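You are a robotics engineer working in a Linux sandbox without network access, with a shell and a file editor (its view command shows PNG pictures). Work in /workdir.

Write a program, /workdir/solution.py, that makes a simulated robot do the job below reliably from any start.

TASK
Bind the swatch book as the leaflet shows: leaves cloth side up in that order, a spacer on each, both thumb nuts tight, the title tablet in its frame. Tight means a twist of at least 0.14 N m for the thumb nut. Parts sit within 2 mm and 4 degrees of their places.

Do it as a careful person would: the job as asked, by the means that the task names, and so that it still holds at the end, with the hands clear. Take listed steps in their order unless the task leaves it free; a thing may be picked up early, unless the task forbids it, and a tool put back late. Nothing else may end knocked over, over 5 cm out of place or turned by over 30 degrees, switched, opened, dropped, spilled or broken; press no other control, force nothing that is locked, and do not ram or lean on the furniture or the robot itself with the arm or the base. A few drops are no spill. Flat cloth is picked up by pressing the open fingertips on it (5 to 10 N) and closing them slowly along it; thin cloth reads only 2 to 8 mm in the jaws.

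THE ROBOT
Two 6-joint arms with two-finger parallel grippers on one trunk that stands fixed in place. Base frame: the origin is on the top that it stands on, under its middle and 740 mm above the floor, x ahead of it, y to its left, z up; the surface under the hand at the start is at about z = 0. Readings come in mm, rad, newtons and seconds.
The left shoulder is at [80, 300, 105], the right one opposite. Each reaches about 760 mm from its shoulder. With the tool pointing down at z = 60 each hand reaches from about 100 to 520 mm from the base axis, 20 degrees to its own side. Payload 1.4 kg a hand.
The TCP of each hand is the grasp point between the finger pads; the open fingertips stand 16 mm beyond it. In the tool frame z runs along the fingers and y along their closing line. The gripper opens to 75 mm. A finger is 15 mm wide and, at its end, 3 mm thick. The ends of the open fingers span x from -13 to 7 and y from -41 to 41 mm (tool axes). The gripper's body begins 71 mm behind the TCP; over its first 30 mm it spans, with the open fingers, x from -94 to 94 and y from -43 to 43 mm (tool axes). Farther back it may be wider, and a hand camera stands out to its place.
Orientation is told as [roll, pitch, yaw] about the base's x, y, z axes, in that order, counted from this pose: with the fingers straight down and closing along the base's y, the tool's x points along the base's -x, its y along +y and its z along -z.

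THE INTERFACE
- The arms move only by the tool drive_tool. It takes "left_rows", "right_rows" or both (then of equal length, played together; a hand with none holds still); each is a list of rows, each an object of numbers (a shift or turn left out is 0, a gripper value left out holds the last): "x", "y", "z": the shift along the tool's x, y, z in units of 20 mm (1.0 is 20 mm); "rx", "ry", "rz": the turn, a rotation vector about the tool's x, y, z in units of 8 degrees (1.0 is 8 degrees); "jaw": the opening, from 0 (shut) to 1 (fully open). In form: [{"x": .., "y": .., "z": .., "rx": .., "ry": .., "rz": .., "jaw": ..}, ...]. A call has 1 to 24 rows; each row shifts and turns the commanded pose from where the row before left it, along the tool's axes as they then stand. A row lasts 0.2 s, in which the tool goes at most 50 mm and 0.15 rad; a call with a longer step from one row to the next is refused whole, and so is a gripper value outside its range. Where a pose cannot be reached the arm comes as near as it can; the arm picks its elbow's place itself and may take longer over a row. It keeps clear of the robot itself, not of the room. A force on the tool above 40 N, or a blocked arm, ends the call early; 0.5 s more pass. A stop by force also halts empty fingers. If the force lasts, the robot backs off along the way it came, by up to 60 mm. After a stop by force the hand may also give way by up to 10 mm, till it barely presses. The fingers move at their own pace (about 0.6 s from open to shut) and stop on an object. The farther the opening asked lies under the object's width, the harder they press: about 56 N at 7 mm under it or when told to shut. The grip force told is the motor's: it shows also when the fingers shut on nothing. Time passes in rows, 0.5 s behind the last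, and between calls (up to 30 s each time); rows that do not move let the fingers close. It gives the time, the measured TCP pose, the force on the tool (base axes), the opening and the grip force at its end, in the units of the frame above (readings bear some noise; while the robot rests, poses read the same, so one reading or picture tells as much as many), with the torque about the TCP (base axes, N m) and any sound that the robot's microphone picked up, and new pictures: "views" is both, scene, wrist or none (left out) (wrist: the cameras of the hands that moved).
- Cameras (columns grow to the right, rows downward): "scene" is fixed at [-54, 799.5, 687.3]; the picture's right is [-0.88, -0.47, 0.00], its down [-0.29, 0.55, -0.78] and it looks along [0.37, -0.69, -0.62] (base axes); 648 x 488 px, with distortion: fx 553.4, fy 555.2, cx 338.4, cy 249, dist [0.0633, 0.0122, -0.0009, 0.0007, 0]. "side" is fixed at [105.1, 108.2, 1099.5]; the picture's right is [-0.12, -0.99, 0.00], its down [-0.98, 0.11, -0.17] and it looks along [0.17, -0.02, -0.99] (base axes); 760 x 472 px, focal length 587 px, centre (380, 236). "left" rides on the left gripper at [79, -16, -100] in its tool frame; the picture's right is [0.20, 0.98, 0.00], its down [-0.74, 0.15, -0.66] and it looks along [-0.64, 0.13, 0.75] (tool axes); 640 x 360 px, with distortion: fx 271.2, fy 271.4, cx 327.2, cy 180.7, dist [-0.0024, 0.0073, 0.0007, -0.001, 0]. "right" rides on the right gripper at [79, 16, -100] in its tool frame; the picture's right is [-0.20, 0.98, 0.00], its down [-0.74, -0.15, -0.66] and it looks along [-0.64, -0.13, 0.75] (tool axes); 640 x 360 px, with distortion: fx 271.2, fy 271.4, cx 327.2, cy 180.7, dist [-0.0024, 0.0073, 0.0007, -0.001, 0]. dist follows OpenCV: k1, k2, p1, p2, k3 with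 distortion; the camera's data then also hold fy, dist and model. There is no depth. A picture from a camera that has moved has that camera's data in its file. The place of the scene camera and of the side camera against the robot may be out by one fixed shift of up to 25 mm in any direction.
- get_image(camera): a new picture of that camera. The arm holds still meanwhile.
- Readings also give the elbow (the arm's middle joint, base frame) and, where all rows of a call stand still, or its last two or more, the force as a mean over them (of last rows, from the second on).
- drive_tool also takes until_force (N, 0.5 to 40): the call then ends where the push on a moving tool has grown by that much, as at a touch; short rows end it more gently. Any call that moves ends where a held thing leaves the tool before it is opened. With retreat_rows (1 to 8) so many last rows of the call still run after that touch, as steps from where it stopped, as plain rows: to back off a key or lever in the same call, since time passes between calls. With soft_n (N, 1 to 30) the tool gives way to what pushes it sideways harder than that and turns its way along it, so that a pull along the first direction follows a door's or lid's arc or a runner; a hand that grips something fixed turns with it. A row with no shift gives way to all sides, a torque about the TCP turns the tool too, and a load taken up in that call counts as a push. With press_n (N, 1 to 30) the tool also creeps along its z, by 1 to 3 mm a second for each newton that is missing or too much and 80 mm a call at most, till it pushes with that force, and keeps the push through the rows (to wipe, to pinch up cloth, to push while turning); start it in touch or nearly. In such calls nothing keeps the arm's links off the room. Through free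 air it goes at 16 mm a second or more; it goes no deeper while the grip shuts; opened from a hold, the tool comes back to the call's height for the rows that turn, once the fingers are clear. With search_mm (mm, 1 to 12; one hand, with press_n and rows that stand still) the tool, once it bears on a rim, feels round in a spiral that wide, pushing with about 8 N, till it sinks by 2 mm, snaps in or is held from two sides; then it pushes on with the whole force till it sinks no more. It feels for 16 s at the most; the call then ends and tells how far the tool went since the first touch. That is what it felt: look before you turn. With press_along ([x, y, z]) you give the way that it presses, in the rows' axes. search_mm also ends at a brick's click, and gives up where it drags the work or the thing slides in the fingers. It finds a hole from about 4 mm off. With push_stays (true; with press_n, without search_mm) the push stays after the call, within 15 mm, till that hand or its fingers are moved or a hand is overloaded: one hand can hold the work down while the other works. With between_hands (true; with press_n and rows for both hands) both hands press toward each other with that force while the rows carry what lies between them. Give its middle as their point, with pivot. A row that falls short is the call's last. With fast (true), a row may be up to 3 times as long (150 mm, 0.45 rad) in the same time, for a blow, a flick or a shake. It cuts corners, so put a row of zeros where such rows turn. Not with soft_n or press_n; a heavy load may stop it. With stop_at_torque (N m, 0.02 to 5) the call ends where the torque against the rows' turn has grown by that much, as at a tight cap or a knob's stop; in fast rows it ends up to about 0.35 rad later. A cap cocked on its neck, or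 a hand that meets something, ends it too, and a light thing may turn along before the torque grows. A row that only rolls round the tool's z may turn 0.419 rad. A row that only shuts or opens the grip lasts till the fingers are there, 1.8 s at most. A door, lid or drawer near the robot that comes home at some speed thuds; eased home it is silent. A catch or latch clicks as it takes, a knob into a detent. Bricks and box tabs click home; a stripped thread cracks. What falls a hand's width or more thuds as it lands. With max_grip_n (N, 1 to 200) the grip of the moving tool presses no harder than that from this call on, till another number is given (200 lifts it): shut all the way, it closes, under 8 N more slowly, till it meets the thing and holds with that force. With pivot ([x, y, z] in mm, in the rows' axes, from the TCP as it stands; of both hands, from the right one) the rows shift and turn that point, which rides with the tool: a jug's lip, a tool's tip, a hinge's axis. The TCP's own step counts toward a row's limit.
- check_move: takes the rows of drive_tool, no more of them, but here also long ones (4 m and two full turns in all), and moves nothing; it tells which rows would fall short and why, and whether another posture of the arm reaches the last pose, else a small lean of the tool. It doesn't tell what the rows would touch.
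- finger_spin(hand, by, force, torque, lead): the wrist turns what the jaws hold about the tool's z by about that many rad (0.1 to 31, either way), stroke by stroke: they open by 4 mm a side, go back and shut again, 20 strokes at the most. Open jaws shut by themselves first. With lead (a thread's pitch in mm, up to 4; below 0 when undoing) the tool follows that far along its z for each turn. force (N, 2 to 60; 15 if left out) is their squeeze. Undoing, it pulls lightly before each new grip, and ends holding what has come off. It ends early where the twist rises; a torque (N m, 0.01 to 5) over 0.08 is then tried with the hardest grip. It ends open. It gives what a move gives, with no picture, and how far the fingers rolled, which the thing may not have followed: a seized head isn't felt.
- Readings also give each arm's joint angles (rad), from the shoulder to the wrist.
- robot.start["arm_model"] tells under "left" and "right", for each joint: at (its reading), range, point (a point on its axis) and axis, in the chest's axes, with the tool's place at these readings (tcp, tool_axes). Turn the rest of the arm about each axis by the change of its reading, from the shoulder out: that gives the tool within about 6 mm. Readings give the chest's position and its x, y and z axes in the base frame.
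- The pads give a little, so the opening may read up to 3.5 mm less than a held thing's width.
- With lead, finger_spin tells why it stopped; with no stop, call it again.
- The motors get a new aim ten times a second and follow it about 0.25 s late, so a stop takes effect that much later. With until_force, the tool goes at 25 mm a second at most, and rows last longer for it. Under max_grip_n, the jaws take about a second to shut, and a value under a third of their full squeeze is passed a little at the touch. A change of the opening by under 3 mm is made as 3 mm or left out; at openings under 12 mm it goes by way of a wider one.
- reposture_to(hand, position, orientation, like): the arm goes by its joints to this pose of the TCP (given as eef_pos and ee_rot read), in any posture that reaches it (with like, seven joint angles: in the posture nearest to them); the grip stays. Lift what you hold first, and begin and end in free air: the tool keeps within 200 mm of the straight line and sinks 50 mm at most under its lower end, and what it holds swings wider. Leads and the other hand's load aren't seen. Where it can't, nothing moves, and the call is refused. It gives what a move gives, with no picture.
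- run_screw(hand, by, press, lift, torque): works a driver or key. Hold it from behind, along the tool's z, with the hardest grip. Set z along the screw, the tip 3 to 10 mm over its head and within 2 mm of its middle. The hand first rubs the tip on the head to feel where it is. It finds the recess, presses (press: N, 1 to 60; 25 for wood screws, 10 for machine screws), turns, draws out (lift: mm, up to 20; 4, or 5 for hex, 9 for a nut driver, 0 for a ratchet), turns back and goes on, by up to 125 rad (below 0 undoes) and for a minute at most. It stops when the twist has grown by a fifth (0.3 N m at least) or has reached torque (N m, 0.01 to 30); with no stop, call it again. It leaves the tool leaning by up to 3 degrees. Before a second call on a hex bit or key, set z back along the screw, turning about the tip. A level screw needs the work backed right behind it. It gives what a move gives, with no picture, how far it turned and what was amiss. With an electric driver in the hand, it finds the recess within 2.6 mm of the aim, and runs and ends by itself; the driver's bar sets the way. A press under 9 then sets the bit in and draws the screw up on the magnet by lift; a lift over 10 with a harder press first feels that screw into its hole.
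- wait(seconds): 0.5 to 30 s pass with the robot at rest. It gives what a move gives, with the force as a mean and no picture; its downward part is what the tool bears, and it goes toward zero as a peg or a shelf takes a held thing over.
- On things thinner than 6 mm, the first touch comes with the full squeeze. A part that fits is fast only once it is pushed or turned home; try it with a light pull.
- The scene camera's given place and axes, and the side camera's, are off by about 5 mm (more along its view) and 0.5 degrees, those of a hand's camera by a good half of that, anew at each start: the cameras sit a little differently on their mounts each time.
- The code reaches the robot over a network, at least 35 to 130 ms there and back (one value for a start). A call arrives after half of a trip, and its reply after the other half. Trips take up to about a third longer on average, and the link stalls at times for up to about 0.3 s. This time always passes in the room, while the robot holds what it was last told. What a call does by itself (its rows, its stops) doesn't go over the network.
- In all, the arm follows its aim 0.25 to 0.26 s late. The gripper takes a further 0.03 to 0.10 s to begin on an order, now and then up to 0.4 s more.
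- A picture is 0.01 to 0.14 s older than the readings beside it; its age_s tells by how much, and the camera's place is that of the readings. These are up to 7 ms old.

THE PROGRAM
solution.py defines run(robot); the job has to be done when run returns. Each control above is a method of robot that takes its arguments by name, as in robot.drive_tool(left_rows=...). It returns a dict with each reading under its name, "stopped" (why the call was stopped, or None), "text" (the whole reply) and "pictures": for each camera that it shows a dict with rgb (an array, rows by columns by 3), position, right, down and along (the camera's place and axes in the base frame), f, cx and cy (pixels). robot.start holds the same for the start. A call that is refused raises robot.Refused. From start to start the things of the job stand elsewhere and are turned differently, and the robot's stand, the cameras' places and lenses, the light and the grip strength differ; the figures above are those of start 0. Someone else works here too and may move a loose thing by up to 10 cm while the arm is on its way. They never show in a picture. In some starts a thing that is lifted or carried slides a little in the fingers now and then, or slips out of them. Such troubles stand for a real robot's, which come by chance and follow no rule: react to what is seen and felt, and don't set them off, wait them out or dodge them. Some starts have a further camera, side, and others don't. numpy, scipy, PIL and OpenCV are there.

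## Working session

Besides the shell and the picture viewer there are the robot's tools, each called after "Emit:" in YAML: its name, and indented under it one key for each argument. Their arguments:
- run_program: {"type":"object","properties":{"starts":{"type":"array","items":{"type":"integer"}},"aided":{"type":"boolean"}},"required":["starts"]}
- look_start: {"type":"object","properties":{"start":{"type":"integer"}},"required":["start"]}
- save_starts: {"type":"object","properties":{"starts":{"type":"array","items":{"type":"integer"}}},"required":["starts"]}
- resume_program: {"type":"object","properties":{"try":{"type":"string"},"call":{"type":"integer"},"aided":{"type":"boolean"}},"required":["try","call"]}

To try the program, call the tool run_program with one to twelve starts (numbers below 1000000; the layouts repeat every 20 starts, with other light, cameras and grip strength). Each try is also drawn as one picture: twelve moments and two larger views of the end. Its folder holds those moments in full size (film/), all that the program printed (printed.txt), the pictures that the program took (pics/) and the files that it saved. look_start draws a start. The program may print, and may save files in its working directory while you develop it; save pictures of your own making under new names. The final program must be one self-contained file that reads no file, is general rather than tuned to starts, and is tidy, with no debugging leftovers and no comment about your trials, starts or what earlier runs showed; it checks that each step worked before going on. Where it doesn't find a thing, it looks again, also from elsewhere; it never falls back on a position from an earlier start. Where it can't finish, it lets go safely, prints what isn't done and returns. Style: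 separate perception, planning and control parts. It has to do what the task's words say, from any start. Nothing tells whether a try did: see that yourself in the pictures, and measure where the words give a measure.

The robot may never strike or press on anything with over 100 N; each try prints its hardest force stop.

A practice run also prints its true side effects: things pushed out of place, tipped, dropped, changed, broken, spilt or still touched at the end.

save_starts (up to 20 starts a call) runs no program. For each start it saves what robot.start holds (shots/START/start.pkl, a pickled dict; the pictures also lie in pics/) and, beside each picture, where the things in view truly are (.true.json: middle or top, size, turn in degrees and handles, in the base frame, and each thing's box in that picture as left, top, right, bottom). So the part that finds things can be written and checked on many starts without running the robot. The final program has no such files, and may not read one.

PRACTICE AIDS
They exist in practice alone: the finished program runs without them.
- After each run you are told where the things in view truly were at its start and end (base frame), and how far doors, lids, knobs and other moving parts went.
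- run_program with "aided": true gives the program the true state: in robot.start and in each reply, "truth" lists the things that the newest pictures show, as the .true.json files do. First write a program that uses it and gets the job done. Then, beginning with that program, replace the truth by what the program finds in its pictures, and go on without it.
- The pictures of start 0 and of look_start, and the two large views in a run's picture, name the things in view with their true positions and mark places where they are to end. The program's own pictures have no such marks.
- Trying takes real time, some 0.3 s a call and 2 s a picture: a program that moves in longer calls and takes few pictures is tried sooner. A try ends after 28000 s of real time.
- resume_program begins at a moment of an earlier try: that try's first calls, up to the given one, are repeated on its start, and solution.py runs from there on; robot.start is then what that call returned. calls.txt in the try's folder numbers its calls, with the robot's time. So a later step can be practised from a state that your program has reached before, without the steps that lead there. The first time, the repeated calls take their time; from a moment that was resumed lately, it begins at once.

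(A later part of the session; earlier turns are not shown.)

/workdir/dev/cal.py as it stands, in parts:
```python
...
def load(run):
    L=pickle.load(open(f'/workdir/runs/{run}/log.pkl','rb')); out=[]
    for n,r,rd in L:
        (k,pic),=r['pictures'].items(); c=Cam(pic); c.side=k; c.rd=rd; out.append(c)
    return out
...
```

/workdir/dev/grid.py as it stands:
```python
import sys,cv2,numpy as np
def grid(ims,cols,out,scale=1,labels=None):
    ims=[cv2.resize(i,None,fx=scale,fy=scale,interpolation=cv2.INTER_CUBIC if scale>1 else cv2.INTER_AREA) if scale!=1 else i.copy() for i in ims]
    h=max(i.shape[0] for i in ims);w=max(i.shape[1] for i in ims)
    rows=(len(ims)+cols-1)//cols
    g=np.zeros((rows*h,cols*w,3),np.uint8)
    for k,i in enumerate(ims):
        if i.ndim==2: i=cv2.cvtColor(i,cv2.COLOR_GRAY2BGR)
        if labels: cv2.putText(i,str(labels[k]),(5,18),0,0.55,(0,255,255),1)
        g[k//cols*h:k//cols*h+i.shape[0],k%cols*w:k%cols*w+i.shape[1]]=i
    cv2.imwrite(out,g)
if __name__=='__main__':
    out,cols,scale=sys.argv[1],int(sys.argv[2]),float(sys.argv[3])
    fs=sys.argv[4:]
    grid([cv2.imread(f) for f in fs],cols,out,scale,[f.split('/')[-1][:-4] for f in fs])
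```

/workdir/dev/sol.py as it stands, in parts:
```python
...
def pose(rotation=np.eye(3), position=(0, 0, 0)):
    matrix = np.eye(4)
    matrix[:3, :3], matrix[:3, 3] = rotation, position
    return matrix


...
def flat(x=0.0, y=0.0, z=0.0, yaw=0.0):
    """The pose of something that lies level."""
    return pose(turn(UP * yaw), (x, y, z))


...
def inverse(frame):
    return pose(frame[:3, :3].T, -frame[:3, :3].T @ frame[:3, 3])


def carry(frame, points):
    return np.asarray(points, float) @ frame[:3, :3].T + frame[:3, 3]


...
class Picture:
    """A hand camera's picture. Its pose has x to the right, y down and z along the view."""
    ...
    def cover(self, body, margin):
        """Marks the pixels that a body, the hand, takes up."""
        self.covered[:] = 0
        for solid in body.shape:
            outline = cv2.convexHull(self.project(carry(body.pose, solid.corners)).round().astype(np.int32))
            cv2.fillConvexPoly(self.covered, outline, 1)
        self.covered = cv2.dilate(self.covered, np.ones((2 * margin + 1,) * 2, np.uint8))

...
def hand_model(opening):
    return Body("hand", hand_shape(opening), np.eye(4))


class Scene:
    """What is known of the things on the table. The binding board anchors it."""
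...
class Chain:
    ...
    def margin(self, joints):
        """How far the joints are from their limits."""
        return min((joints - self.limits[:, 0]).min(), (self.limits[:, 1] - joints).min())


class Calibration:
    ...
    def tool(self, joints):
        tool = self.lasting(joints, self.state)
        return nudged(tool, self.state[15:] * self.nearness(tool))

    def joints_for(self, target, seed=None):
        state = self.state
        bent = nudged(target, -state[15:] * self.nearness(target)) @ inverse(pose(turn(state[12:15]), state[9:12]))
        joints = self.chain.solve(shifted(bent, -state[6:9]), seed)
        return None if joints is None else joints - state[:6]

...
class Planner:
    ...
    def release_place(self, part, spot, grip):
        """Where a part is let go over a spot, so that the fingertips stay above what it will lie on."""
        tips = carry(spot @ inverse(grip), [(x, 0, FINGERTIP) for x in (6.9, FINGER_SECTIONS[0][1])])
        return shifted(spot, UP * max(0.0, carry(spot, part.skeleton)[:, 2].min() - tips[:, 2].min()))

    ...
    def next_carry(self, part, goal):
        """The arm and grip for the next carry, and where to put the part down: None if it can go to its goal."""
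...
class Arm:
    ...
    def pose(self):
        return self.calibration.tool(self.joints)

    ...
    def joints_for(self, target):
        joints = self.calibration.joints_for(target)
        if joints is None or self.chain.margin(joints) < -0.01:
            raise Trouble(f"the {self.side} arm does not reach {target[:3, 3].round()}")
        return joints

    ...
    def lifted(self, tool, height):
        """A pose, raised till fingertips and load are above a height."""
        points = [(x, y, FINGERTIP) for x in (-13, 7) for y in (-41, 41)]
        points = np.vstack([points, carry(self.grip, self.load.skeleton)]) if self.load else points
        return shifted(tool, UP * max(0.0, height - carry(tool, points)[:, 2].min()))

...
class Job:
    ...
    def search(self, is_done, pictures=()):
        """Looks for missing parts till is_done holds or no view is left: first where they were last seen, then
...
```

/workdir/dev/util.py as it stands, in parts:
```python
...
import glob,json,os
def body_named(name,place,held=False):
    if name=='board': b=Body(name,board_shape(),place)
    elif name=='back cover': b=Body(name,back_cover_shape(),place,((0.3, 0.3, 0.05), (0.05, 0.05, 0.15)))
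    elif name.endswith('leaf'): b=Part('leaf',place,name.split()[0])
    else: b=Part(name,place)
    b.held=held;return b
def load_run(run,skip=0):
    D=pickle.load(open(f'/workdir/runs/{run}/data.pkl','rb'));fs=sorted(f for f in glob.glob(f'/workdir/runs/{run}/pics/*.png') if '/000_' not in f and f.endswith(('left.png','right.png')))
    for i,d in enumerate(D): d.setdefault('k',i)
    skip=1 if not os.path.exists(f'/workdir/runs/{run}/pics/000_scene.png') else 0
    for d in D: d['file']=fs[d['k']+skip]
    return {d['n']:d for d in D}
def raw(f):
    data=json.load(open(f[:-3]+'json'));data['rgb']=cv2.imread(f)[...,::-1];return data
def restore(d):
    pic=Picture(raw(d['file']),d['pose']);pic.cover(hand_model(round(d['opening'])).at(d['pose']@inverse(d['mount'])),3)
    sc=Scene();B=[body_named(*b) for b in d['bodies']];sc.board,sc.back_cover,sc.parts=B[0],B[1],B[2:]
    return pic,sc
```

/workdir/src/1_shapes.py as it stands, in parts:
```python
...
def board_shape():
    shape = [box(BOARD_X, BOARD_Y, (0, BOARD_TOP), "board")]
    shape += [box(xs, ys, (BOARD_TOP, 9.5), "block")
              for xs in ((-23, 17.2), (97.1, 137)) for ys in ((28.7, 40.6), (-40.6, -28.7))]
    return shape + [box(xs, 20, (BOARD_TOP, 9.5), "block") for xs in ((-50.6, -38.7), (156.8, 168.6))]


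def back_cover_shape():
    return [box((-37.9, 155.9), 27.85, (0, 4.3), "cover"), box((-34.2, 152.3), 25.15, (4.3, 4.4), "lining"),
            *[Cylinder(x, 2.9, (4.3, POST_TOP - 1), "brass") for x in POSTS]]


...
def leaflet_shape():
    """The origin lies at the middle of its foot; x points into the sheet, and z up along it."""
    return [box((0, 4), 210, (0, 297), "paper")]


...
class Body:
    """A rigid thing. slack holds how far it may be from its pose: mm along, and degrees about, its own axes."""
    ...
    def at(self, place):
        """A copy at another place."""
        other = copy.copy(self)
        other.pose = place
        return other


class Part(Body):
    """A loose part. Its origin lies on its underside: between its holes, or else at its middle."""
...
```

```bash
cd /workdir; for s in 5 7; do echo "#### $s"; n=$(grep -n "== seat" runs/022_start$s/log.txt | head -1 | cut -d: -f1); sed -n "$((n-4)),$((n+42))p" runs/022_start$s/log.txt | cut -c1-175 | sed 's/innov.*t[0-9]\.[0-9]//'; done
```

```text
#### 5
      measure tablet 1.00 [460.1 165.3  14.    0.    0.  -91.5] d [ 0.1 -0.3 -0.   0.  -0.   0.2] ERR [ 0.3  0.4 -0.5] yaw -89.8/-90.0 tilt 0.0/0
      jaws 830 21.1 33.8
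  look 832 l [460. 166.  46.]  F [-0.6, 0.4, -1.4]
      load 1.00 [459.5 165.4  28.5  -0.3   0.2 -91.5] dgrip [-0.3  0.1  0.  -0.1 -0.  -0. ]  ERR [ 0.7  0.5 -0. ] yaw -89.9/-90.0 tilt 0.4/1
832 == seat left tablet t 1296.1 [331.4  45.1  41.5   0.    0.  -91.4] 
  look 835 l [333.  47.  84.]  F [7.3, -7.7, 2.8]
      load 0.98 [333.   46.8  66.1   0.1   0.6 -91.4] dgrip [ 0.1 -0.   0.  -0.1  0.1 -0. ]  ERR [0.6 0.3 0.6] yaw -89.7/-90.0 tilt 0.6/1
      measure front cover 0.82 [333.7 145.2  37.5  -0.   -0.  -91.8] d [-0.3 -0.6  0.3 -0.   0.  -0.3] ERR [ 0.3 -0.3  0.2] yaw -90.1/-90.0 tilt 0.0/0
  look 838 l [331.  46.  67.]  F [2.2, -1.3, 0.3]
      load 1.00 [331.1  45.4  49.7   0.4  -0.3 -91.6] dgrip [ 0.   0.  -0.2 -0.1 -0.1 -0.1]  ERR [ 0.7 -0.2  0.2] yaw -90.0/-90.0 tilt 0.5/0
      measure front cover 0.85 [333.6 145.4  37.6  -0.    0.  -91.7] d [-0.1  0.1  0.1  0.   0.   0. ] ERR [ 0.3 -0.2  0.2] yaw -90.1/-90.0 tilt 0.0/0
      home_in 844 tries 6 [ 0.24  0.27  1.12 -0.14 -0.26  0.04]
  look 846 l [331.  46.  62.]  F [3.3, -3.8, 4.8]
      load 1.00 [330.9  45.6  44.3   0.2  -0.2 -91.7] dgrip [ 0.   0.   0.  -0.1 -0.1  0. ]  ERR [ 0.5  0.1 -0.2] yaw -90.1/-90.0 tilt 0.3/1
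      measure front cover 0.78 [333.6 145.3  37.6  -0.    0.1 -91.6] d [ 0.  -0.  -0.   0.1 -0.   0.1] ERR [ 0.4 -0.2  0.1] yaw -90.0/-90.0 tilt 0.1/0
      IS_IN False [-0.9  0.1 -0.3  0.2 -0.3 -0.1]
      home_in 853 tries 6 [-0.16  0.68 -1.71  0.07  0.08 -0.  ]
  look 855 l [331.  46.  62.]  F [1.4, -1.0, 4.2]
      load 1.00 [331.   45.6  44.1   0.1  -0.2 -91.6] dgrip [-0.   0.   0.  -0.1 -0.  -0.1]  ERR [ 0.6  0.1 -0.4] yaw -89.9/-90.0 tilt 0.2/1
      measure front cover 0.81 [333.6 145.7  37.5  -0.    0.1 -91.5] d [-0.   0.3 -0.1  0.   0.   0.1] ERR [0.5 0.1 0. ] yaw -89.8/-90.0 tilt 0.1/0
      IS_IN False [-0.6  0.  -0.4  0.2 -0.3 -0.1]
      home_in 862 tries 6 [-0.5   0.82 -0.84  0.19  0.07 -0.16]
  look 864 l [331.  45.  62.]  F [1.3, -2.0, 3.0]
      load 1.00 [331.2  44.1  44.    0.4  -0.1 -91.5] dgrip [-0.1  0.   0.1 -0.1  0.  -0.1]  ERR [ 0.9 -0.4 -0.5] yaw -89.8/-90.0 tilt 0.4/1
      measure front cover 0.81 [333.5 145.3  37.5  -0.    0.2 -91.5] d [-0.1 -0.4 -0.1  0.1 -0.  -0.1] ERR [ 0.4 -0.3 -0.1] yaw -89.9/-90.0 tilt 0.2/0
      IS_IN False [ 0.4  0.4 -0.4  0.4 -0.3  0.1]
      home_in 871 tries 6 [ 0.05 -0.29  0.09 -0.06 -0.07  0.09]
  look 873 l [332.  45.  62.]  F [3.5, -3.8, 6.2]
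      load 1.00 [331.6  44.9  43.9   0.2   0.1 -91.3] dgrip [-0.1  0.   0.  -0.1 -0.  -0.1]  ERR [ 0.2 -0.7 -0.6] yaw -89.7/-90.0 tilt 0.2/1
      measure front cover 0.82 [333.5 145.2  37.5  -0.    0.2 -91.5] d [ 0.  -0.1  0.   0.   0.   0.1] ERR [ 0.5 -0.3 -0.1] yaw -89.8/-90.0 tilt 0.2/0
      IS_IN False [-0.4  0.6 -0.5  0.2 -0.1  0.2]
      home_in 880 tries 6 [ 0.31 -0.84  1.55 -0.11 -0.06 -0.14]
  look 882 l [331.  45.  62.]  F [3.4, -3.7, 7.5]
      load 1.00 [331.1  44.   43.8   0.3   0.2 -91.6] dgrip [-0.   0.   0.1 -0.  -0.1  0.1]  ERR [ 0.8 -0.6 -0.7] yaw -90.0/-90.0 tilt 0.3/1
      measure front cover 0.81 [333.5 145.4  37.5  -0.    0.2 -91.5] d [ 0.   0.2 -0.1  0.   0.   0. ] ERR [ 0.5 -0.2 -0.2] yaw -89.8/-90.0 tilt 0.2/0
      IS_IN False [ 0.7  0.2 -0.5  0.3 -0.1 -0.2]
      home_in 889 tries 6 [ 0.03  0.78 -2.1   0.14 -0.01 -0.06]
  look 891 l [332.  48.  62.]  F [2.9, -2.6, 4.7]
      load 0.98 [331.6  47.4  44.    0.3   0.2 -91.4] dgrip [ 0.  -0.  -0.1 -0.1 -0.2 -0.1]  ERR [ 0.2 -0.2 -0.5] yaw -89.8/-90.0 tilt 0.3/1
      measure front cover 0.76 [333.5 145.3  37.5  -0.    0.3 -91.4] d [-0.  -0.1  0.   0.  -0.   0. ] ERR [ 0.5 -0.3 -0.2] yaw -89.8/-90.0 tilt 0.3/0
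      IS_IN False [-2.8  0.6 -0.2  0.3 -0.1  0. ]
      home_in 898 tries 6 [-0.61  0.3   0.15  0.19  0.09 -0.12]
  look 900 l [333.  42.  62.]  F [3.3, -3.6, 6.4]
      load 1.00 [332.5  41.8  44.4   0.3  -0.1 -91.4] dgrip [ 0.1 -0.  -0.  -0.   0.  -0. ]  ERR [ 0.3  0.3 -0.1] yaw -89.7/-90.0 tilt 0.3/1
      measure front cover 0.83 [333.6 145.6  37.6  -0.1   0.3 -91.4] d [ 0.1  0.3  0.1 -0.   0.   0.1] ERR [ 0.6  0.  -0.1] yaw -89.7/-90.0 tilt 0.3/0
      IS_IN False [ 3.   1.4  0.1  0.3 -0.4 -0. ]
Trying again: the tablet did not go in.
#### 7
      measure tablet 1.00 [452.6 110.6  14.    0.    0.  -91.7] d [ 0.1  0.  -0.   0.  -0.   0.2] ERR [ 0.3  0.4 -0.5] yaw -89.8/-90.0 tilt 0.0/0
      jaws 859 21.1 30.3
  look 861 l [450. 112.  47.]  F [0.3, 0.6, -0.9]
      load 1.00 [450.3 110.7  30.6  -0.3   0.4 -91.5] dgrip [-0.6 -0.1  0.2 -0.   0.1 -0.1]  ERR [-0.   0.4  0.1] yaw -89.6/-89.0 tilt 0.5/0
861 == seat left tablet t 1523.3 [323.9  -9.1  41.5   0.    0.  -91.8] 
  look 864 l [323.  -9.  83.]  F [6.5, -8.6, 2.0]
      load 0.90 [322.8 -10.   66.6  -0.    0.4 -92.1] dgrip [-0.1  0.   0.2 -0.1 -0.1  0. ]  ERR [ 0.4 -0.4  0.1] yaw -90.3/-90.0 tilt 0.4/1
      measure front cover 0.82 [326.6  92.   37.5  -0.   -0.  -91.8] d [-0.4  0.5  0.2 -0.   0.  -0. ] ERR [-0.  -0.3  0.1] yaw -89.9/-90.0 tilt 0.0/0
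  look 867 l [324.  -8.  68.]  F [1.2, -2.0, 0.4]
      load 1.00 [323.5  -9.3  50.9   0.1  -0.5 -91.7] dgrip [-0.1  0.1  0.1 -0.  -0.1 -0. ]  ERR [0.1 0.3 0.4] yaw -89.8/-90.0 tilt 0.5/0
      measure front cover 0.85 [326.3  92.1  37.5  -0.    0.  -91.6] d [-0.3  0.   0.   0.   0.   0.1] ERR [-0.2 -0.3  0.1] yaw -89.8/-90.0 tilt 0.0/0
      home_in 873 tries 6 [ 1.5  -0.3   2.48 -0.08 -0.27 -0.07]
  look 875 l [325.  -7.  61.]  F [2.9, -2.6, 5.4]
      load 1.00 [325.2  -7.9  44.6   0.2   0.1 -91.7] dgrip [-0.1  0.   0.1 -0.  -0.1 -0. ]  ERR [-0.2 -0.2  0.1] yaw -89.8/-90.0 tilt 0.3/0
      measure front cover 0.79 [326.3  91.5  37.5  -0.    0.1 -91.7] d [-0.  -0.6 -0.1  0.1  0.  -0. ] ERR [-0.2 -0.9 -0. ] yaw -89.8/-90.0 tilt 0.1/0
      IS_IN False [-1.3  1.9  0.1  0.3  0.   0. ]
      home_in 878 tries 2 [ 0.09  0.12  0.13  0.08 -0.3   0.07]
  look 880 l [324.  -7.  62.]  F [3.1, -4.0, 4.8]
      load 1.00 [323.5  -8.6  44.6   0.4  -0.2 -91.7] dgrip [-0.1  0.   0.2 -0.  -0.1  0. ]  ERR [0.1 0.  0.1] yaw -89.8/-90.0 tilt 0.4/0
      measure front cover 0.78 [326.4  91.9  37.5  -0.    0.1 -91.6] d [0.2 0.4 0.  0.  0.  0.1] ERR [-0.  -0.4 -0.1] yaw -89.8/-90.0 tilt 0.1/0
      IS_IN False [-0.1 -0.1  0.2  0.4 -0.3 -0.1]
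      home_in 886 tries 5 [-0.2   0.1  -0.24  0.07  0.35 -0.06]
  look 888 l [324.  -9.  62.]  F [1.9, -3.3, 4.6]
      load 1.00 [323.8 -10.8  44.5  -0.1  -0.1 -91.7] dgrip [-0.   0.   0.1 -0.1 -0.1 -0. ]  ERR [ 0.4 -0.1 -0. ] yaw -89.8/-90.0 tilt 0.2/0
      measure front cover 0.78 [326.5  91.9  37.5  -0.    0.2 -91.7] d [ 0.  -0.1  0.   0.1  0.  -0. ] ERR [-0.  -0.5 -0.1] yaw -89.8/-90.0 tilt 0.2/0
      IS_IN False [ 1.9  0.3  0.1 -0.1 -0.3 -0. ]
      home_in 890 tries 1 [-0.16 -0.3  -0.41 -0.03 -0.14  0.03]
  look 892 l [324.  -8.  62.]  F [3.0, -3.8, 3.8]
      load 1.00 [324.4  -9.9  44.6   0.2  -0.  -91.7] dgrip [-0.  0.  0. -0. -0. -0.]  ERR [-0.  -0.3  0.1] yaw -89.8/-90.0 tilt 0.2/0
      measure front cover 0.79 [326.5  92.   37.6  -0.    0.2 -91.7] d [-0.   0.2  0.1  0.  -0.   0. ] ERR [-0.  -0.3  0. ] yaw -89.8/-90.0 tilt 0.2/0
      IS_IN False [ 1.2  0.9  0.2  0.2 -0.2  0. ]
      home_in 899 tries 6 [-1.38  1.67 -0.79  0.13  0.43 -0.29]
  look 901 l [322.  -7.  62.]  F [2.2, -3.4, 4.0]
      load 0.97 [322.1  -8.3  44.4  -0.2  -0.1 -92.1] dgrip [-0.1  0.   0.1 -0.  -0.   0.1]  ERR [ 0.7 -0.7 -0.1] yaw -90.2/-90.0 tilt 0.2/0
      measure front cover 0.78 [326.5  92.   37.6  -0.    0.2 -91.6] d [ 0.  -0.  -0.   0.  -0.   0.1] ERR [ 0.1 -0.3 -0. ] yaw -89.7/-90.0 tilt 0.2/0
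      IS_IN False [-0.4 -1.6  0.1 -0.2 -0.3 -0.5]
      home_in 908 tries 6 [ 0.21 -1.6   4.65 -0.47 -0.09  0.14]
  look 910 l [324.  -7.  61.]  F [2.4, -4.9, 6.5]
      load 1.00 [324.3  -8.6  44.3   0.2  -0.4 -91.4] dgrip [-0.  0. -0. -0. -0. -0.]  ERR [ 0.9 -0.9 -0.2] yaw -89.5/-90.0 tilt 0.4/0
      measure front cover 0.80 [326.4  91.9  37.6  -0.    0.3 -91.6] d [-0.1 -0.1 -0.   0.   0.   0.1] ERR [-0.  -0.4 -0.1] yaw -89.7/-90.0 tilt 0.3/0
      IS_IN False [-0.2  0.7 -0.   0.2 -0.6  0.2]
      home_in 917 tries 6 [-0.54  0.04 -1.58  0.01  0.12  0.12]
  look 919 l [323.  -9.  62.]  F [2.9, -4.6, 4.9]
      load 1.00 [323.3 -10.9  44.3  -0.1   0.2 -91.6] dgrip [ 0.   0.   0.1 -0.1 -0.   0.1]  ERR [ 0.9 -0.3 -0.2] yaw -89.7/-90.0 tilt 0.2/1
      measure front cover 0.80 [326.4  92.   37.7  -0.1   0.3 -91.6] d [0.1 0.1 0.1 0.  0.  0. ] ERR [ 0.1 -0.4 -0. ] yaw -89.7/-90.0 tilt 0.3/0
      IS_IN False [ 2.2 -0.4 -0.  -0.  -0.1 -0.1]
Trying again: the tablet did not go in.
```

```bash
cd /workdir && cat > dev/t7.py <<'EOF'
import re,glob,sys
import numpy as np
rows=[]
for f in sorted(glob.glob('/workdir/runs/02[12]_start*/log.txt')):
    L=open(f).read().split('\n');on=False
    for i,l in enumerate(L):
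        if '==' in l: on='== seat' in l
        if on and 'look' in l: F=re.search(r'F \[(.*?)\]',l).group(1).split(',')
        if on and 'home_in' in l: h=[float(x) for x in re.search(r'\[(.*?)\]',l).group(1).split()]
        if on and 'IS_IN' in l:
            v=[float(x) for x in re.search(r'\[(.*?)\]',l).group(1).split()]
            rows.append((int(f.split('start')[1].split('/')[0]),*v,float(F[2]),h[0],h[1]))
R=np.array(rows);np.set_printoptions(suppress=True,linewidth=200)
print(len(R));print(R[R[:,3]<-1.0])
import cv2
im=np.full((800,800,3),255,np.uint8)
for k in range(-4,5): cv2.line(im,(400+100*k,0),(400+100*k,800),(220,220,220));cv2.line(im,(0,400+100*k),(800,400+100*k),(220,220,220))
for r in R:
    c=(0,160,0) if r[3]<-1.6 else (0,160,255) if r[3]<-1 else (0,0,220)
    cv2.putText(im,str(int(r[0])),(int(392+100*r[1]+np.random.randn()*3),int(405+100*r[2]+np.random.randn()*3)),0,0.45,c,1+(r[3]<-1))
cv2.imwrite('/workdir/v/a.png',im)
near=R[(abs(R[:,1])<0.5)&(abs(R[:,2])<0.5)];print(near)
EOF
python dev/t7.py
```

```text
247
[[ 1.    1.    0.1  -1.6   0.6  -0.2  -0.    3.   -0.81 -0.29]
 [ 1.    1.2  -0.2  -1.9   0.2  -0.1  -0.    1.   -1.04  0.36]
 [ 1.    0.7  -0.2  -3.    0.3  -0.4   0.2   1.    0.53  0.12]
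 [10.   -0.5   0.2  -1.1   0.2  -0.2   0.1   3.    0.5   0.76]
 [10.    0.1  -0.1  -2.2  -0.   -0.3   0.1   1.7   0.31 -0.11]
 [ 2.   -0.2  -0.3  -1.2   0.1  -0.3  -0.2   5.3   0.06  0.33]
 [ 2.    0.   -0.3  -1.6   0.5  -0.1  -0.1   4.3  -0.41  0.28]
 [ 2.   -0.4   0.3  -1.4   0.3  -0.4  -0.1   4.6   0.27  0.16]
 [ 2.    0.1  -0.   -1.5   0.7  -0.2  -0.2   5.2   0.15 -0.23]
 [ 2.    0.4  -0.3  -1.6   0.4  -0.2   0.1   3.4  -0.19 -0.06]
 [26.    0.1   0.4  -2.7   0.2  -0.3   0.    1.9   0.23 -0.08]
 [ 5.    0.3  -0.1  -1.5   0.2  -0.5   0.2   3.6   0.23 -0.38]
 [ 5.    0.6  -0.5  -1.2   0.2  -0.8  -0.1   2.7  -0.5  -0.9 ]
 [ 5.    0.5   0.1  -1.4   0.4  -0.1   0.3   5.2   0.15 -0.14]
 [ 5.    0.7  -0.4  -1.4   0.4  -0.2  -0.4   4.1  -0.07 -0.15]
 [ 5.   -0.1   0.1  -1.4   0.3  -0.5   0.2   3.8   0.03 -0.18]
 [ 5.    0.5  -0.4  -1.5   0.6  -0.3   0.    3.7   0.22 -0.79]
 [58.   -0.5  -0.3  -2.6   0.1  -0.7  -0.    1.   -0.01 -0.29]
 [ 7.   -0.5  -0.4  -1.4   0.4  -0.2  -0.1   2.8  -0.72  0.03]
 [ 7.   -1.8   0.1  -1.2  -0.1   0.3  -0.1   3.3  -0.23  1.07]
 [ 7.    0.3   0.   -1.5   0.3  -0.6  -0.    2.7   0.18  0.94]
 [ 9.    0.5   0.1  -2.6   0.4  -0.3  -0.4   1.7  -0.96  0.11]]
[[10.    0.1  -0.1  -2.2  -0.   -0.3   0.1   1.7   0.31 -0.11]
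 [14.   -0.4   0.4  -0.5   0.2  -0.2  -0.1   5.    0.84 -0.29]
 [ 2.    0.4  -0.   -0.3  -0.1  -0.3   0.2   4.5  -0.05 -0.06]
 [ 2.    0.2   0.1  -0.3   0.2  -0.5  -0.3   3.9   0.07  0.09]
 [ 2.    0.4   0.2  -0.5   0.5  -0.2  -0.1   4.3   0.17  0.05]
 [ 2.    0.4   0.4  -0.5   0.2  -0.5   0.2   4.   -0.06  0.09]
 [ 2.   -0.1   0.   -0.9  -0.1  -0.5  -0.    3.1  -0.08  0.52]
 [ 2.    0.1   0.3  -0.8   0.3  -0.2   0.1   5.4   0.23 -0.64]
 [ 2.   -0.2  -0.   -0.6   0.3  -0.3  -0.5   3.6  -0.09  0.15]
 [ 2.    0.4   0.2  -0.9   0.2  -0.5   0.2   3.5  -0.58  0.61]
 [ 2.   -0.2  -0.3  -1.2   0.1  -0.3  -0.2   5.3   0.06  0.33]
 [ 2.    0.   -0.3  -1.6   0.5  -0.1  -0.1   4.3  -0.41  0.28]
 [ 2.   -0.4   0.3  -1.4   0.3  -0.4  -0.1   4.6   0.27  0.16]
 [ 2.    0.4  -0.4  -0.6   0.2  -0.4  -0.4   4.8   0.19 -0.14]
 [ 2.    0.1  -0.   -1.5   0.7  -0.2  -0.2   5.2   0.15 -0.23]
 [ 2.    0.3   0.3  -0.4   0.4  -0.7   0.1   2.6  -0.2  -0.02]
 [ 2.    0.4  -0.3  -1.6   0.4  -0.2   0.1   3.4  -0.19 -0.06]
 [26.    0.1   0.4  -2.7   0.2  -0.3   0.    1.9   0.23 -0.08]
 [ 5.    0.4   0.4  -0.4   0.4  -0.3   0.1   3.   -0.5   0.82]
 [ 5.    0.3  -0.1  -1.5   0.2  -0.5   0.2   3.6   0.23 -0.38]
 [ 5.   -0.1  -0.2  -0.7   0.1  -0.4  -0.4   4.5  -0.2   0.29]
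 [ 5.   -0.1   0.1  -1.4   0.3  -0.5   0.2   3.8   0.03 -0.18]
 [ 5.    0.4   0.4  -0.6   0.2  -0.4   0.1   3.7  -0.78  0.34]
 [ 5.   -0.3  -0.3  -0.5   0.3   0.   -0.1   3.5  -0.    0.28]
 [ 5.   -0.1  -0.2  -0.3   0.2  -0.2   0.1   5.   -0.11  0.02]
 [ 5.   -0.1  -0.1  -0.8   0.4  -0.4  -0.2   4.7   0.21  0.58]
 [ 7.   -0.1  -0.1   0.2   0.4  -0.3  -0.1   4.8   0.09  0.12]
 [ 7.   -0.2   0.   -0.4   0.3  -0.9  -0.2   3.6  -0.16 -0.18]
 [ 7.    0.4  -0.4  -0.4   0.1  -0.6  -0.3   3.5  -0.01 -0.16]
 [ 7.   -0.3   0.1  -0.7   0.1  -0.2  -0.2   7.1   0.99 -0.92]
 [ 7.    0.3   0.   -1.5   0.3  -0.6  -0.    2.7   0.18  0.94]]
```

View /workdir/v/a.png

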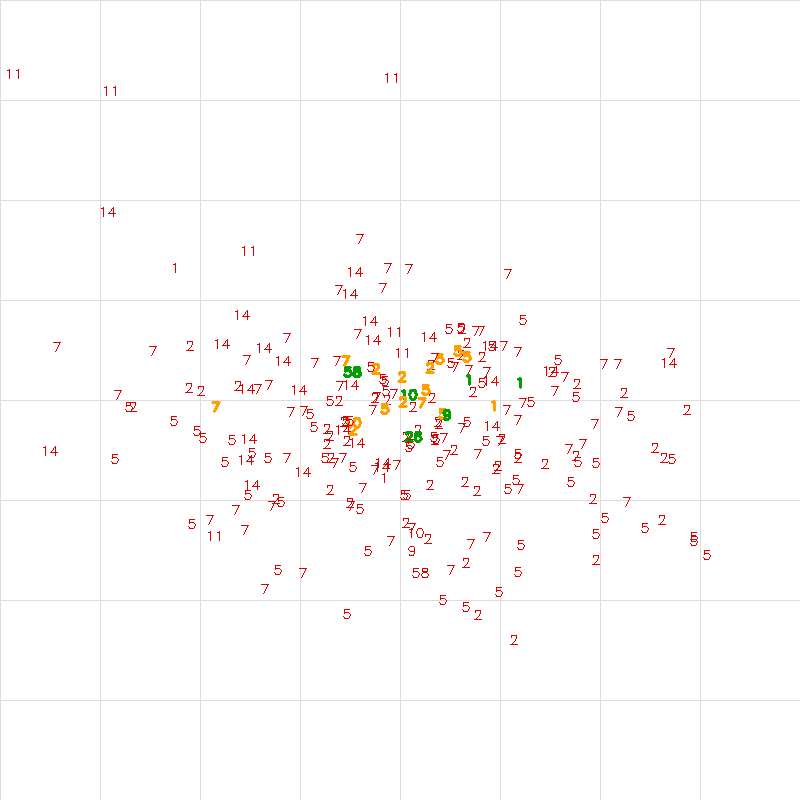

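```bash
cd /workdir && python - <<'EOF'
s=open('dev/util.py').read()
a=s.index("def body_named");b=s.index("def load_run")
s=s[:a]+'''def body_named(name,place,held=False):
    if name=='board': b=Body(name,board_shape(),place)
    elif name=='back cover': b=Body(name,back_cover_shape(),place,((0.3, 0.3, 0.05), (0.05, 0.05, 0.15)))
    elif name.endswith('leaf'): b=Part('leaf',name.split()[0])
    else: b=Part(name)
    b.pose=place;b.held=held;b.found=True;return b
def load_run(run):
    D=pickle.load(open(f'/workdir/runs/{run}/data.pkl','rb'));fs=sorted((f for f in glob.glob(f'/workdir/runs/{run}/pics/*.png') if '/000_' not in f and f.endswith(('left.png','right.png'))),key=lambda f:int(os.path.basename(f).split('_')[0]))
    for d in D: d['file']=fs[d['k']]
    return {d['n']:d for d in D}
def raw(f):
    data=json.load(open(f[:-3]+'json'));data['rgb']=cv2.imread(f)[...,::-1];return data
def restore(d):
    pic=Picture(raw(d['file']),d['pose']);pic.cover(hand_model(round(d['opening'])).at(d['pose']@inverse(d['mount'])),3)
    sc=Scene();B=[body_named(*b) for b in d['bodies']];sc.board,sc.back_cover,sc.parts=B[0],B[1],B[2:]
    if d.get('leaflet') is not None: sc.leaflet=Body('leaflet',leaflet_shape(),d['leaflet']);sc.fixtures.append(sc.leaflet)
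    return pic,sc
def pz(p): return np.r_[p[:3,3],Rotation.from_matrix(p[:3,:3]).as_euler('xyz',degrees=True)].round(1)
'''
open('dev/util.py','w').write(s)
EOF
cat > dev/t8.py <<'EOF'
from util import *
import re
for s in (10,9,26,58,2,5,7,14):
    D=load_run(f'022_start{s}');L=open(f'/workdir/runs/022_start{s}/log.txt').read().split('\n');on=False;out=[]
    for l in L:
        if '==' in l: on='== seat' in l
        if on and 'look' in l: n=int(l.split()[1])
        if on and 'IS_IN' in l:
            v=[float(x) for x in re.search(r'\[(.*?)\]',l).group(1).split()]
            if max(abs(v[0]),abs(v[1]))<0.56:
                d=D[n];tool=d['pose']@inverse(d['mount']);tab=[b[1] for b in d['bodies'] if b[0]=='tablet'][0]
                tips=carry(inverse(tab)@tool,[(x,y,16) for x in (6.9,-5.2) for y in (-11,11)])[:,2].min()
                out.append('%d:(%.1f,%.1f) z%.1f tips%.1f'%(n,*v[:3],tips))
    print(s,' | '.join(out))
EOF
cd dev && python t8.py; ls ../runs/022_start7/pics | head -8
```

```text
10 804:(-0.5,0.2) z-1.1 tips3.2 | 812:(0.1,-0.1) z-2.2 tips3.3
9 833:(0.5,0.1) z-2.6 tips3.5
26 724:(0.1,0.4) z-2.7 tips3.8
58 824:(-0.5,-0.3) z-2.6 tips3.7
2 768:(0.4,-0.0) z-0.3 tips1.2 | 774:(0.2,0.1) z-0.3 tips1.2 | 879:(0.4,0.2) z-0.5 tips1.3 | 929:(0.4,0.4) z-0.5 tips1.3 | 1015:(-0.1,0.0) z-0.9 tips1.7 | 1047:(0.1,0.3) z-0.8 tips1.4 | 1055:(-0.5,0.4) z-0.7 tips1.4 | 1101:(-0.5,0.2) z-0.8 tips1.6 | 1180:(-0.2,-0.0) z-0.6 tips1.3 | 1189:(0.4,0.2) z-0.9 tips1.8 | 1194:(-0.2,-0.3) z-1.2 tips2.0 | 1203:(0.0,-0.3) z-1.6 tips2.2 | 1210:(-0.4,0.3) z-1.4 tips2.3 | 1254:(0.4,-0.4) z-0.6 tips1.4 | 1289:(0.1,-0.0) z-1.5 tips2.1 | 1347:(0.3,0.3) z-0.4 tips1.2 | 1432:(0.4,-0.3) z-1.6 tips2.4
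5 864:(0.4,0.4) z-0.4 tips1.5 | 969:(0.3,-0.1) z-1.5 tips2.6 | 1031:(-0.1,-0.2) z-0.7 tips1.6 | 1054:(0.5,-0.4) z-0.5 tips1.5 | 1124:(0.5,0.1) z-1.4 tips2.5 | 1198:(-0.1,0.1) z-1.4 tips2.4 | 1216:(0.4,0.4) z-0.6 tips2.4 | 1225:(0.5,-0.4) z-1.5 tips2.6 | 1289:(0.1,0.5) z-0.4 tips1.5 | 1363:(-0.3,-0.3) z-0.5 tips1.5 | 1399:(0.1,0.5) z-0.3 tips1.4 | 1450:(-0.1,-0.2) z-0.3 tips1.4 | 1459:(-0.5,0.2) z-0.4 tips1.4 | 1559:(-0.5,0.2) z-0.6 tips1.6 | 1568:(-0.1,-0.1) z-0.8 tips1.8
7 880:(-0.1,-0.1) z0.2 tips0.9 | 1074:(-0.2,0.0) z-0.4 tips1.3 | 1504:(0.4,-0.4) z-0.4 tips1.4 | 1567:(-0.3,0.1) z-0.7 tips1.4 | 1576:(0.5,0.5) z-0.4 tips1.4 | 1594:(0.5,0.4) z-0.3 tips1.2 | 1647:(-0.5,-0.4) z-1.4 tips2.6 | 1683:(0.3,0.0) z-1.5 tips2.3
14 848:(-0.5,-0.2) z-0.2 tips1.4 | 1098:(-0.4,0.4) z-0.5 tips1.7
000_left.json
000_left.png
000_right.json
000_right.png
000_scene.json
000_scene.png
000_side.json
000_side.png
```

```bash
cd /workdir && f() { sed 's/innov\(.*\) t[0-9]\.[0-9]/\1/; s/dgrip/dg/; s/  */ /g' | cut -c1-200; }; for s in 3 37 12; do echo "######## $s"; n=$(grep -n "^Trying" runs/022_start$s/log.txt | head -1 | cut -d: -f1); sed -n "$((n-7)),$((n+16))p" runs/022_start$s/log.txt | f; done; echo; for s in 3 37 12 9 11 14; do echo "## $s"; grep "^Trying" runs/022_start$s/log.txt | uniq -c; done
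```

```text
######## 3
 look 443 l [ 365. -166. 41.] [-0.3 0.2 0. 0. 0.1 0. ] n390 0.71 F [-2.6, 10.0, -1.9]
 load 0.65 [ 364.2 -165.9 30. 0.7 1.2 1. ] dg [ 1.7 -0.1 -1.8 -0.2 -0.7 -0.6] ERR [-0.9 0.1 1.4] yaw 0.3/0.0 tilt 1.4/2
443 == put_down left front cover t 631.6 [250. 101.9 6. 0. 0. -99.2] 
 look 449 l [326. 8. 105.] [-0.8 -0.5 -0.5 0.7 0.3 -0.4] n459 0.87 F [0.8, -1.5, 0.3]
 load 0.66 [323.4 4.8 95.3 -21.9 10.6 0.3] dg [ 0.1 -0.2 -0.2 -0.5 0.1 -0.2] ERR [ 2.1 -0.1 -0.3] yaw -0.5/0.0 tilt 24.2/24
 look 455 l [324. 7. 145.] [ 0.1 0.1 -0.8 0.2 0.1 0.2] n788 0.53 F [0.3, 0.1, -0.7] GONE front cover
 measure front cover 0.02 [250. 101.9 6. 0. 0. -99.2] d [0. 0. 0. 0. 0. 0.] ERR [-137.9 39. -27.4] yaw -100.0/0.0 tilt 0.0/16
Trying again: the front cover is not where it was.
455 #### next front cover t 646.3 cpu 62
 look 459 l [212. 104. 152.] [-2. -0.4 0. 0.2 -0.5 -0.1] n804 0.81 F [0.2, 0.4, -1.1]
 look 461 l [274. 99. 151.] [-0.4 -0.9 0.4 -0.1 -0.1 0. ] n507 0.65 F [-1.7, -0.2, -0.7]
 look 464 l [217. 45. 149.] [-1.3 0.7 -0.7 0.5 -0.5 -0.1] n740 0.73 F [2.5, -0.5, 1.6]
 find_parts 3 t1.1 missing ['front cover'] hints []
 look 466 l [287. 128. 200.] [-2. -1.5 1.1 0.2 -0.3 -0.2] n693 0.73 F [-4.0, 1.5, -3.7]
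 find_parts 4 t1.8 missing ['front cover'] hints [(0.04, 'front cover', [342.0, 1.0, 41.0])]
 look 468 l [201. 150. 140.] [-0.8 -0.7 -0.3 0. -0.2 -0. ] n735 0.79 F [0.3, -2.5, 1.9]
 find_parts 5 t1.8 missing ['front cover'] hints [(0.04, 'front cover', [342.0, 1.0, 41.0])]
 look 470 l [200. 400. 141.] [ 0.3 -0.6 0.1 -0.4 -0.9 -0.1] n420 0.97 F [0.3, -0.9, -0.5]
 find_parts 6 t1.8 missing ['front cover'] hints [(0.04, 'front cover', [342.0, 1.0, 41.0])]
 look 472 l [397. 248. 174.] [-0.4 0.1 1.5 0. -0.3 0.1] n226 0.91 F [-7.5, 2.3, -5.1]
 find_parts 7 t1.8 missing ['front cover'] hints [(0.04, 'front cover', [342.0, 1.0, 41.0])]
 look 474 l [332. 329. 140.] [ 0.3 -1. 1.3 -0.5 -0.3 -0.1] n352 0.86 F [3.0, -1.2, 1.6]
 find_parts 8 t1.8 missing ['front cover'] hints [(0.04, 'front cover', [342.0, 1.0, 41.0])]
 look 476 l [201. 221. 140.] [-0.2 -0.4 -0.6 -0. -0.1 0.1] n509 0.77 F [1.8, -2.6, 2.7]
######## 37
 look 452 l [ 395. -173. 42.] [-0.5 -0.3 -0.2 -0.3 0.1 -0.2] n309 0.70 F [-0.3, 1.0, -1.0]
 load 0.75 [ 369.4 -174.2 31.1 -0. 0.5 3.9] dg [-0.1 0.4 -1.7 -0.2 -0. -0.6] ERR [0.5 0.6 1.2] yaw 0.2/0.0 tilt 0.5/1
452 == put_down left front cover t 630.8 [430.6 39.9 6. 0. 0. -96.3] 
 look 458 l [411. -85. 79.] [-2.6 -1.4 -1.7 0.3 0.2 -0.5] n307 0.86 F [1.3, -2.9, 0.9]
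 load 0.79 [383.8 -90. 71.9 -13.8 7.3 5. ] dg [-0. 0. -0.4 0.1 -0.1 0. ] ERR [ 1.1 0.7 -0.1] yaw 1.3/1.0 tilt 15.6/16
 look 464 l [409. -86. 120.] [-0.5 -0.5 0. -0.2 0.1 -0. ] n856 0.41 F [-1.4, 0.0, -0.7]
 measure front cover 0.06 [430.6 39.9 6. 0. 0. -96.3] d [0. 0. 0. 0. 0. 0.] ERR [-9.9 67. -1.4] yaw -100.0/1.0 tilt 0.0/1
Trying again: the front cover is not where it was.
464 #### next front cover t 642.9 cpu 60
 look 469 r [352. -22. 151.] [-0.7 0.3 -0.4 -0.2 -0. 0.1] n252 0.93 F [1.4, 0.9, 0.7]
 look 471 r [387. -77. 148.] [-0.3 0.4 -0.2 -0.2 -0. 0.4] n523 0.82 F [1.4, 2.2, 1.5]
 look 473 r [ 459. -148. 154.] [ 0.4 0.5 0.2 -0.1 -0.1 0.2] n449 0.86 F [-3.8, 0.2, -2.4]
 FOUND front cover [382.9 -90.4 6. 0. 0. 4.6] ([(0.79), (0.77)], 3, (0.78), 0) ERR [ 3.3 -0.9 -1.4] yaw 0.9/1.0 tilt 0.0/1
 find_parts 3 t0.9 missing [] hints []
473 == pick left front cover t 664.2 [382.9 -90.4 6. 0. 0. 4.6] tool [ 386.5 -90.1 23.4 -180. 22. -175.4]
 look 478 l [387. -88. 55.] [ 0.3 2. -1.8 0.7 -0.2 -0.1] n651 0.67 F [1.2, 0.5, -0.3]
 measure front cover 0.47 [382.9 -90.4 6. 0. 0. 4.6] d [0. 0. 0. 0. 0. 0.] ERR [ 3.3 -0.9 -1.4] yaw 0.9/1.0 tilt 0.0/1
Trying again: the front cover is not where it was.
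479 #### next front cover t 678.1 cpu 63
 look 482 r [372. -81. 150.] [-0. -0.1 -0.6 -0.1 0. 0.2] n129 1.00 F [1.5, 0.3, 0.5]
 look 484 r [ 396. -137. 148.] [-0.6 0.3 0.3 -0.1 -0. 0.4] n328 0.91 F [0.5, 1.6, -1.2]
 look 486 r [ 459. -152. 153.] [-0.2 1. 0.3 -0.2 -0. 0.1] n401 0.85 F [4.0, 1.8, 2.3]
 FOUND front cover [382.9 -89.7 6. 0. 0. 4.4] ([(0.81), (0.81)], 3, (0.81), 0) ERR [ 3.3 -0.5 -1.4] yaw 0.7/1.0 tilt 0.0/1
 find_parts 3 t1.0 missing [] hints []
######## 12
 twist 0.237
 roll 676 0.04 -0.38->-0.41 True [331.3 121.2 63.7] F [-4.1, 2.7, 0.1] T 0.35
 twist 0.240
681 #### next nut t 1026.7 cpu 87
681 == pick left nut t 1026.7 [ 448. -5.1 9.5 -1.9 48. -149.9] tool [441.9 -9. 27.8 180. -15. 32.6]
 look 685 l [442. -9. 64.] [-0.4 -0.2 -1.5 0.1 -0. -0. ] n1061 0.79 F [-1.8, 3.3, -0.3]
 measure nut 0.44 [ 448. -5.1 9.5 -1.9 48. -149.9] d [0. 0. 0. 0. 0. 0.] ERR [0.6 0.3 1.2] yaw -153.4/-152.0 tilt 48.0/0
Trying again: the nut is not where it was.
686 #### next nut t 1034.7 cpu 88
 look 690 r [415. -18. 91.] [-1.4 0.6 0.5 0. 0. 0.2] n206 0.74 F [-3.6, -3.2, -0.8]
 look 693 r [462. -26. 88.] [-0.5 0. -1.6 -0.6 -0. 0. ] n579 0.61 F [8.4, 6.4, 3.0]
 look 695 r [438. -33. 88.] [-0.6 -0.6 -0.5 -0.3 -0.4 -0.1] n242 0.67 F [3.3, 1.2, 0.1]
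 FOUND nut [443.3 -8.4 6.4 -0. -0. 0. ] ([(0.78), (0.7)], 3, (0.81), 0) ERR [ 0.2 -0.3 0.4] yaw -3.4/-152.0 tilt 0.0/0
 find_parts 3 t2.5 missing [] hints []
695 == pick left nut t 1055.8 [443.3 -8.4 6.4 -0. -0. 0. ] tool [ 442.5 -8.4 28.3 -180. 20. -180. ]
 look 700 l [443. -7. 67.] [-0.5 -0.6 0. 0.3 0. -0.1] n240 0.68 F [-8.4, 7.3, -2.4]
 measure nut 0.69 [443.6 -8.2 6.4 -0. -0. 0. ] d [ 0.3 0.3 0. -0. -0. 0. ] ERR [ 0.5 -0. 0.4] yaw -3.4/-152.0 tilt 0.0/0
 look 702 l [443. -8. 42.] [-0.4 0.2 0.1 -0. 0.1 -0.1] n274 0.61 F [2.4, -1.2, 0.1]
 measure nut 0.68 [443.2 -8.7 6.4 -0. -0. 0. ] d [-0.4 -0.5 -0. 0. -0. 0. ] ERR [ 0.1 -0.5 0.4] yaw -3.4/-152.0 tilt 0.0/0
 jaws 706 21.0 33.5
 look 708 l [443. -9. 47.] [-0. -0.2 -0.3 0.1 -0.2 -0. ] n187 0.67 F [-1.3, 1.7, -1.5]
 load 0.84 [443.1 -8.9 22.3 0.3 0.2 0.1] dg [ 0. -0. -0. -0. 0. 0.] slide 0.4 ERR [-0. -1.7 0.3] yaw -3.4/-152.0 tilt 0.3/0
708 == put_down left nut t 1074.6 [232.4 -1.8 6. 0. 0. -86.6] 
 look 712 l [233. -3. 51.] [ 0.7 0.4 -1.5 0.4 -0.2 0.2] n911 0.68 F [2.3, -4.0, 0.9]

## 3
      1 Trying again: the front cover is not where it was.
      9 Trying again: no front cover is to be seen.
## 37
     10 Trying again: the front cover is not where it was.
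## 12
      1 Trying again: the nut is not where it was.
      1 Trying again: the nut has come off its post.
      4 Trying again: the nut is not where it was.
      1 Trying again: no nut is to be seen.
      2 Trying again: no grip on the nut is within reach.
## 9
      1 Trying again: the red leaf slipped out of the fingers.
      1 Trying again: the front cover is not where it was.
      1 Trying again: the front cover slipped out of the fingers.
## 11
      2 Trying again: the nut has slid in the fingers.
      1 Trying again: the tablet did not go in.
      8 Trying again: the tablet is not where it was.
## 14
      1 Trying again: the purple leaf slipped out of the fingers.
      1 Trying again: the nut is not where it was.
      4 Trying again: the tablet did not go in.
      6 Trying again: the left arm does not reach [317. -67.  88.].
```

```bash
cd /workdir && grep "==" runs/022_start3/log.txt | tail -2 | cut -c1-200;  grep "==" runs/022_start37/log.txt | grep -m2 "front" | cut -c1-200; sed -n 443,456p runs/022_start3/calls.txt; ls runs/022_start3/state_04*; cat > dev/t9.py <<'EOF'
from util import *
import sol
def load_job(path):
    n,by,job=pickle.load(open(path,'rb'));return job
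if __name__=='__main__':
    job=load_job(sys.argv[1]);P=job.planner;part=[p for p in job.scene.parts if p.kind=='front cover'][0]
    arm,grip,spot=P.next_carry(part,job.scene.back_cover.pose@flat(z=31))
    a=part.pose@inverse(grip);b=P.release_place(part,spot,grip)@inverse(grip);print(arm.side,pz(a),pz(b))
    arm.load,arm.grip=part,grip
    A,B=arm.lifted(a,70),arm.lifted(b,70);ja,jb=arm.joints_for(A),arm.joints_for(B);print(arm.chain.limits.T)
    for j in np.linspace(ja,jb,12):
        t=arm.calibration.tool(j);l=arm.lifted(t,70);k=arm.calibration.joints_for(l,j);print(j,k,pz(l),round(arm.chain.margin(k),2))
EOF
cd dev; python t9.py $(ls ../runs/022_start3/state_04* | head -1)
```

```text
432 == pick left front cover t 616.3 [ 365.1 -167.8   14.     0.     0.     0.8] tool [ 365.6 -167.8   27.5  180.   -30.     0.8]
443 == put_down left front cover t 631.6 [250.  101.9   6.    0.    0.  -99.2] 
439 == pick left front cover t 614.5 [ 369.6 -175.4   14.     0.     0.     3.8] tool [ 395.  -173.7   27.5  180.   -30.     3.8]
452 == put_down left front cover t 630.8 [430.6  39.9   6.    0.    0.  -96.3] 
443 631.7 s get_image
444 633.3 s drive_tool
445 636.7 s drive_tool
446 637.7 s drive_tool
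447 638.4 s drive_tool
448 640.8 s drive_tool
449 640.9 s get_image
450 642.4 s drive_tool
451 643.2 s drive_tool
452 644.0 s drive_tool
453 644.9 s drive_tool
454 646.3 s drive_tool
455 646.4 s get_image
456 652.6 s drive_tool
runs/022_start3/state_0403.pkl
runs/022_start3/state_0432.pkl
runs/022_start3/state_0455.pkl
right [ 455.1 -166.5   27.  -180.     0.  -179.2] [ 205.6 -112.8   22.   180.     0.     0.8]
[[-2.58 -1.54  0.03 -1.54  0.03 -2.06]
 [ 3.02  2.06  3.05  1.54  3.11  2.06]]
[0.29 0.72 1.   1.42 1.58 0.33] [0.29 0.72 1.   1.42 1.58 0.33] [ 455.1 -166.5   86.   180.     0.  -179.2] 0.11
[0.36 0.63 1.11 1.4  1.58 0.12] [0.36 0.63 1.11 1.4  1.58 0.12] [ 429.5 -153.8   95.5  180.     0.  -162.8] 0.13
[ 0.44  0.54  1.22  1.38  1.58 -0.09] [ 0.44  0.54  1.22  1.38  1.58 -0.09] [ 404.8 -143.9  103.2  180.     0.  -146.5] 0.15
[ 0.51  0.45  1.33  1.36  1.58 -0.3 ] [ 0.51  0.45  1.33  1.36  1.58 -0.3 ] [ 381.2 -136.2  109.3  180.     0.  -130.1] 0.18
[ 0.59  0.37  1.44  1.34  1.58 -0.52] [ 0.59  0.37  1.44  1.34  1.58 -0.52] [ 358.7 -130.2  113.4  179.9    0.  -113.7] 0.2
[ 0.66  0.28  1.55  1.32  1.58 -0.73] [ 0.66  0.28  1.55  1.32  1.58 -0.73] [ 337.  -125.3  115.7  179.9    0.1  -97.4] 0.22
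[ 0.74  0.19  1.66  1.3   1.58 -0.94] [ 0.74  0.19  1.66  1.3   1.58 -0.94] [ 315.9 -121.1  115.9  179.9    0.1  -81. ] 0.24
[ 0.81  0.1   1.77  1.28  1.58 -1.15] [ 0.81  0.1   1.77  1.28  1.58 -1.15] [ 294.9 -117.6  114.   179.9    0.1  -64.7] 0.26
[ 0.88  0.01  1.88  1.26  1.58 -1.36] [ 0.88  0.01  1.88  1.26  1.58 -1.36] [ 273.6 -114.7  110.1  179.9    0.1  -48.3] 0.28
[ 0.96 -0.08  1.99  1.23  1.58 -1.57] [ 0.96 -0.08  1.99  1.23  1.58 -1.57] [ 251.7 -112.7  104.2  180.     0.1  -32. ] 0.3
[ 1.03 -0.17  2.1   1.21  1.58 -1.78] [ 1.03 -0.17  2.1   1.21  1.58 -1.78] [ 229.1 -111.9   96.1  180.     0.   -15.6] 0.28
[ 1.11 -0.26  2.2   1.19  1.58 -1.99] [ 1.11 -0.26  2.2   1.19  1.58 -1.99] [ 205.6 -112.8   86.  -180.    -0.     0.8] 0.07
```

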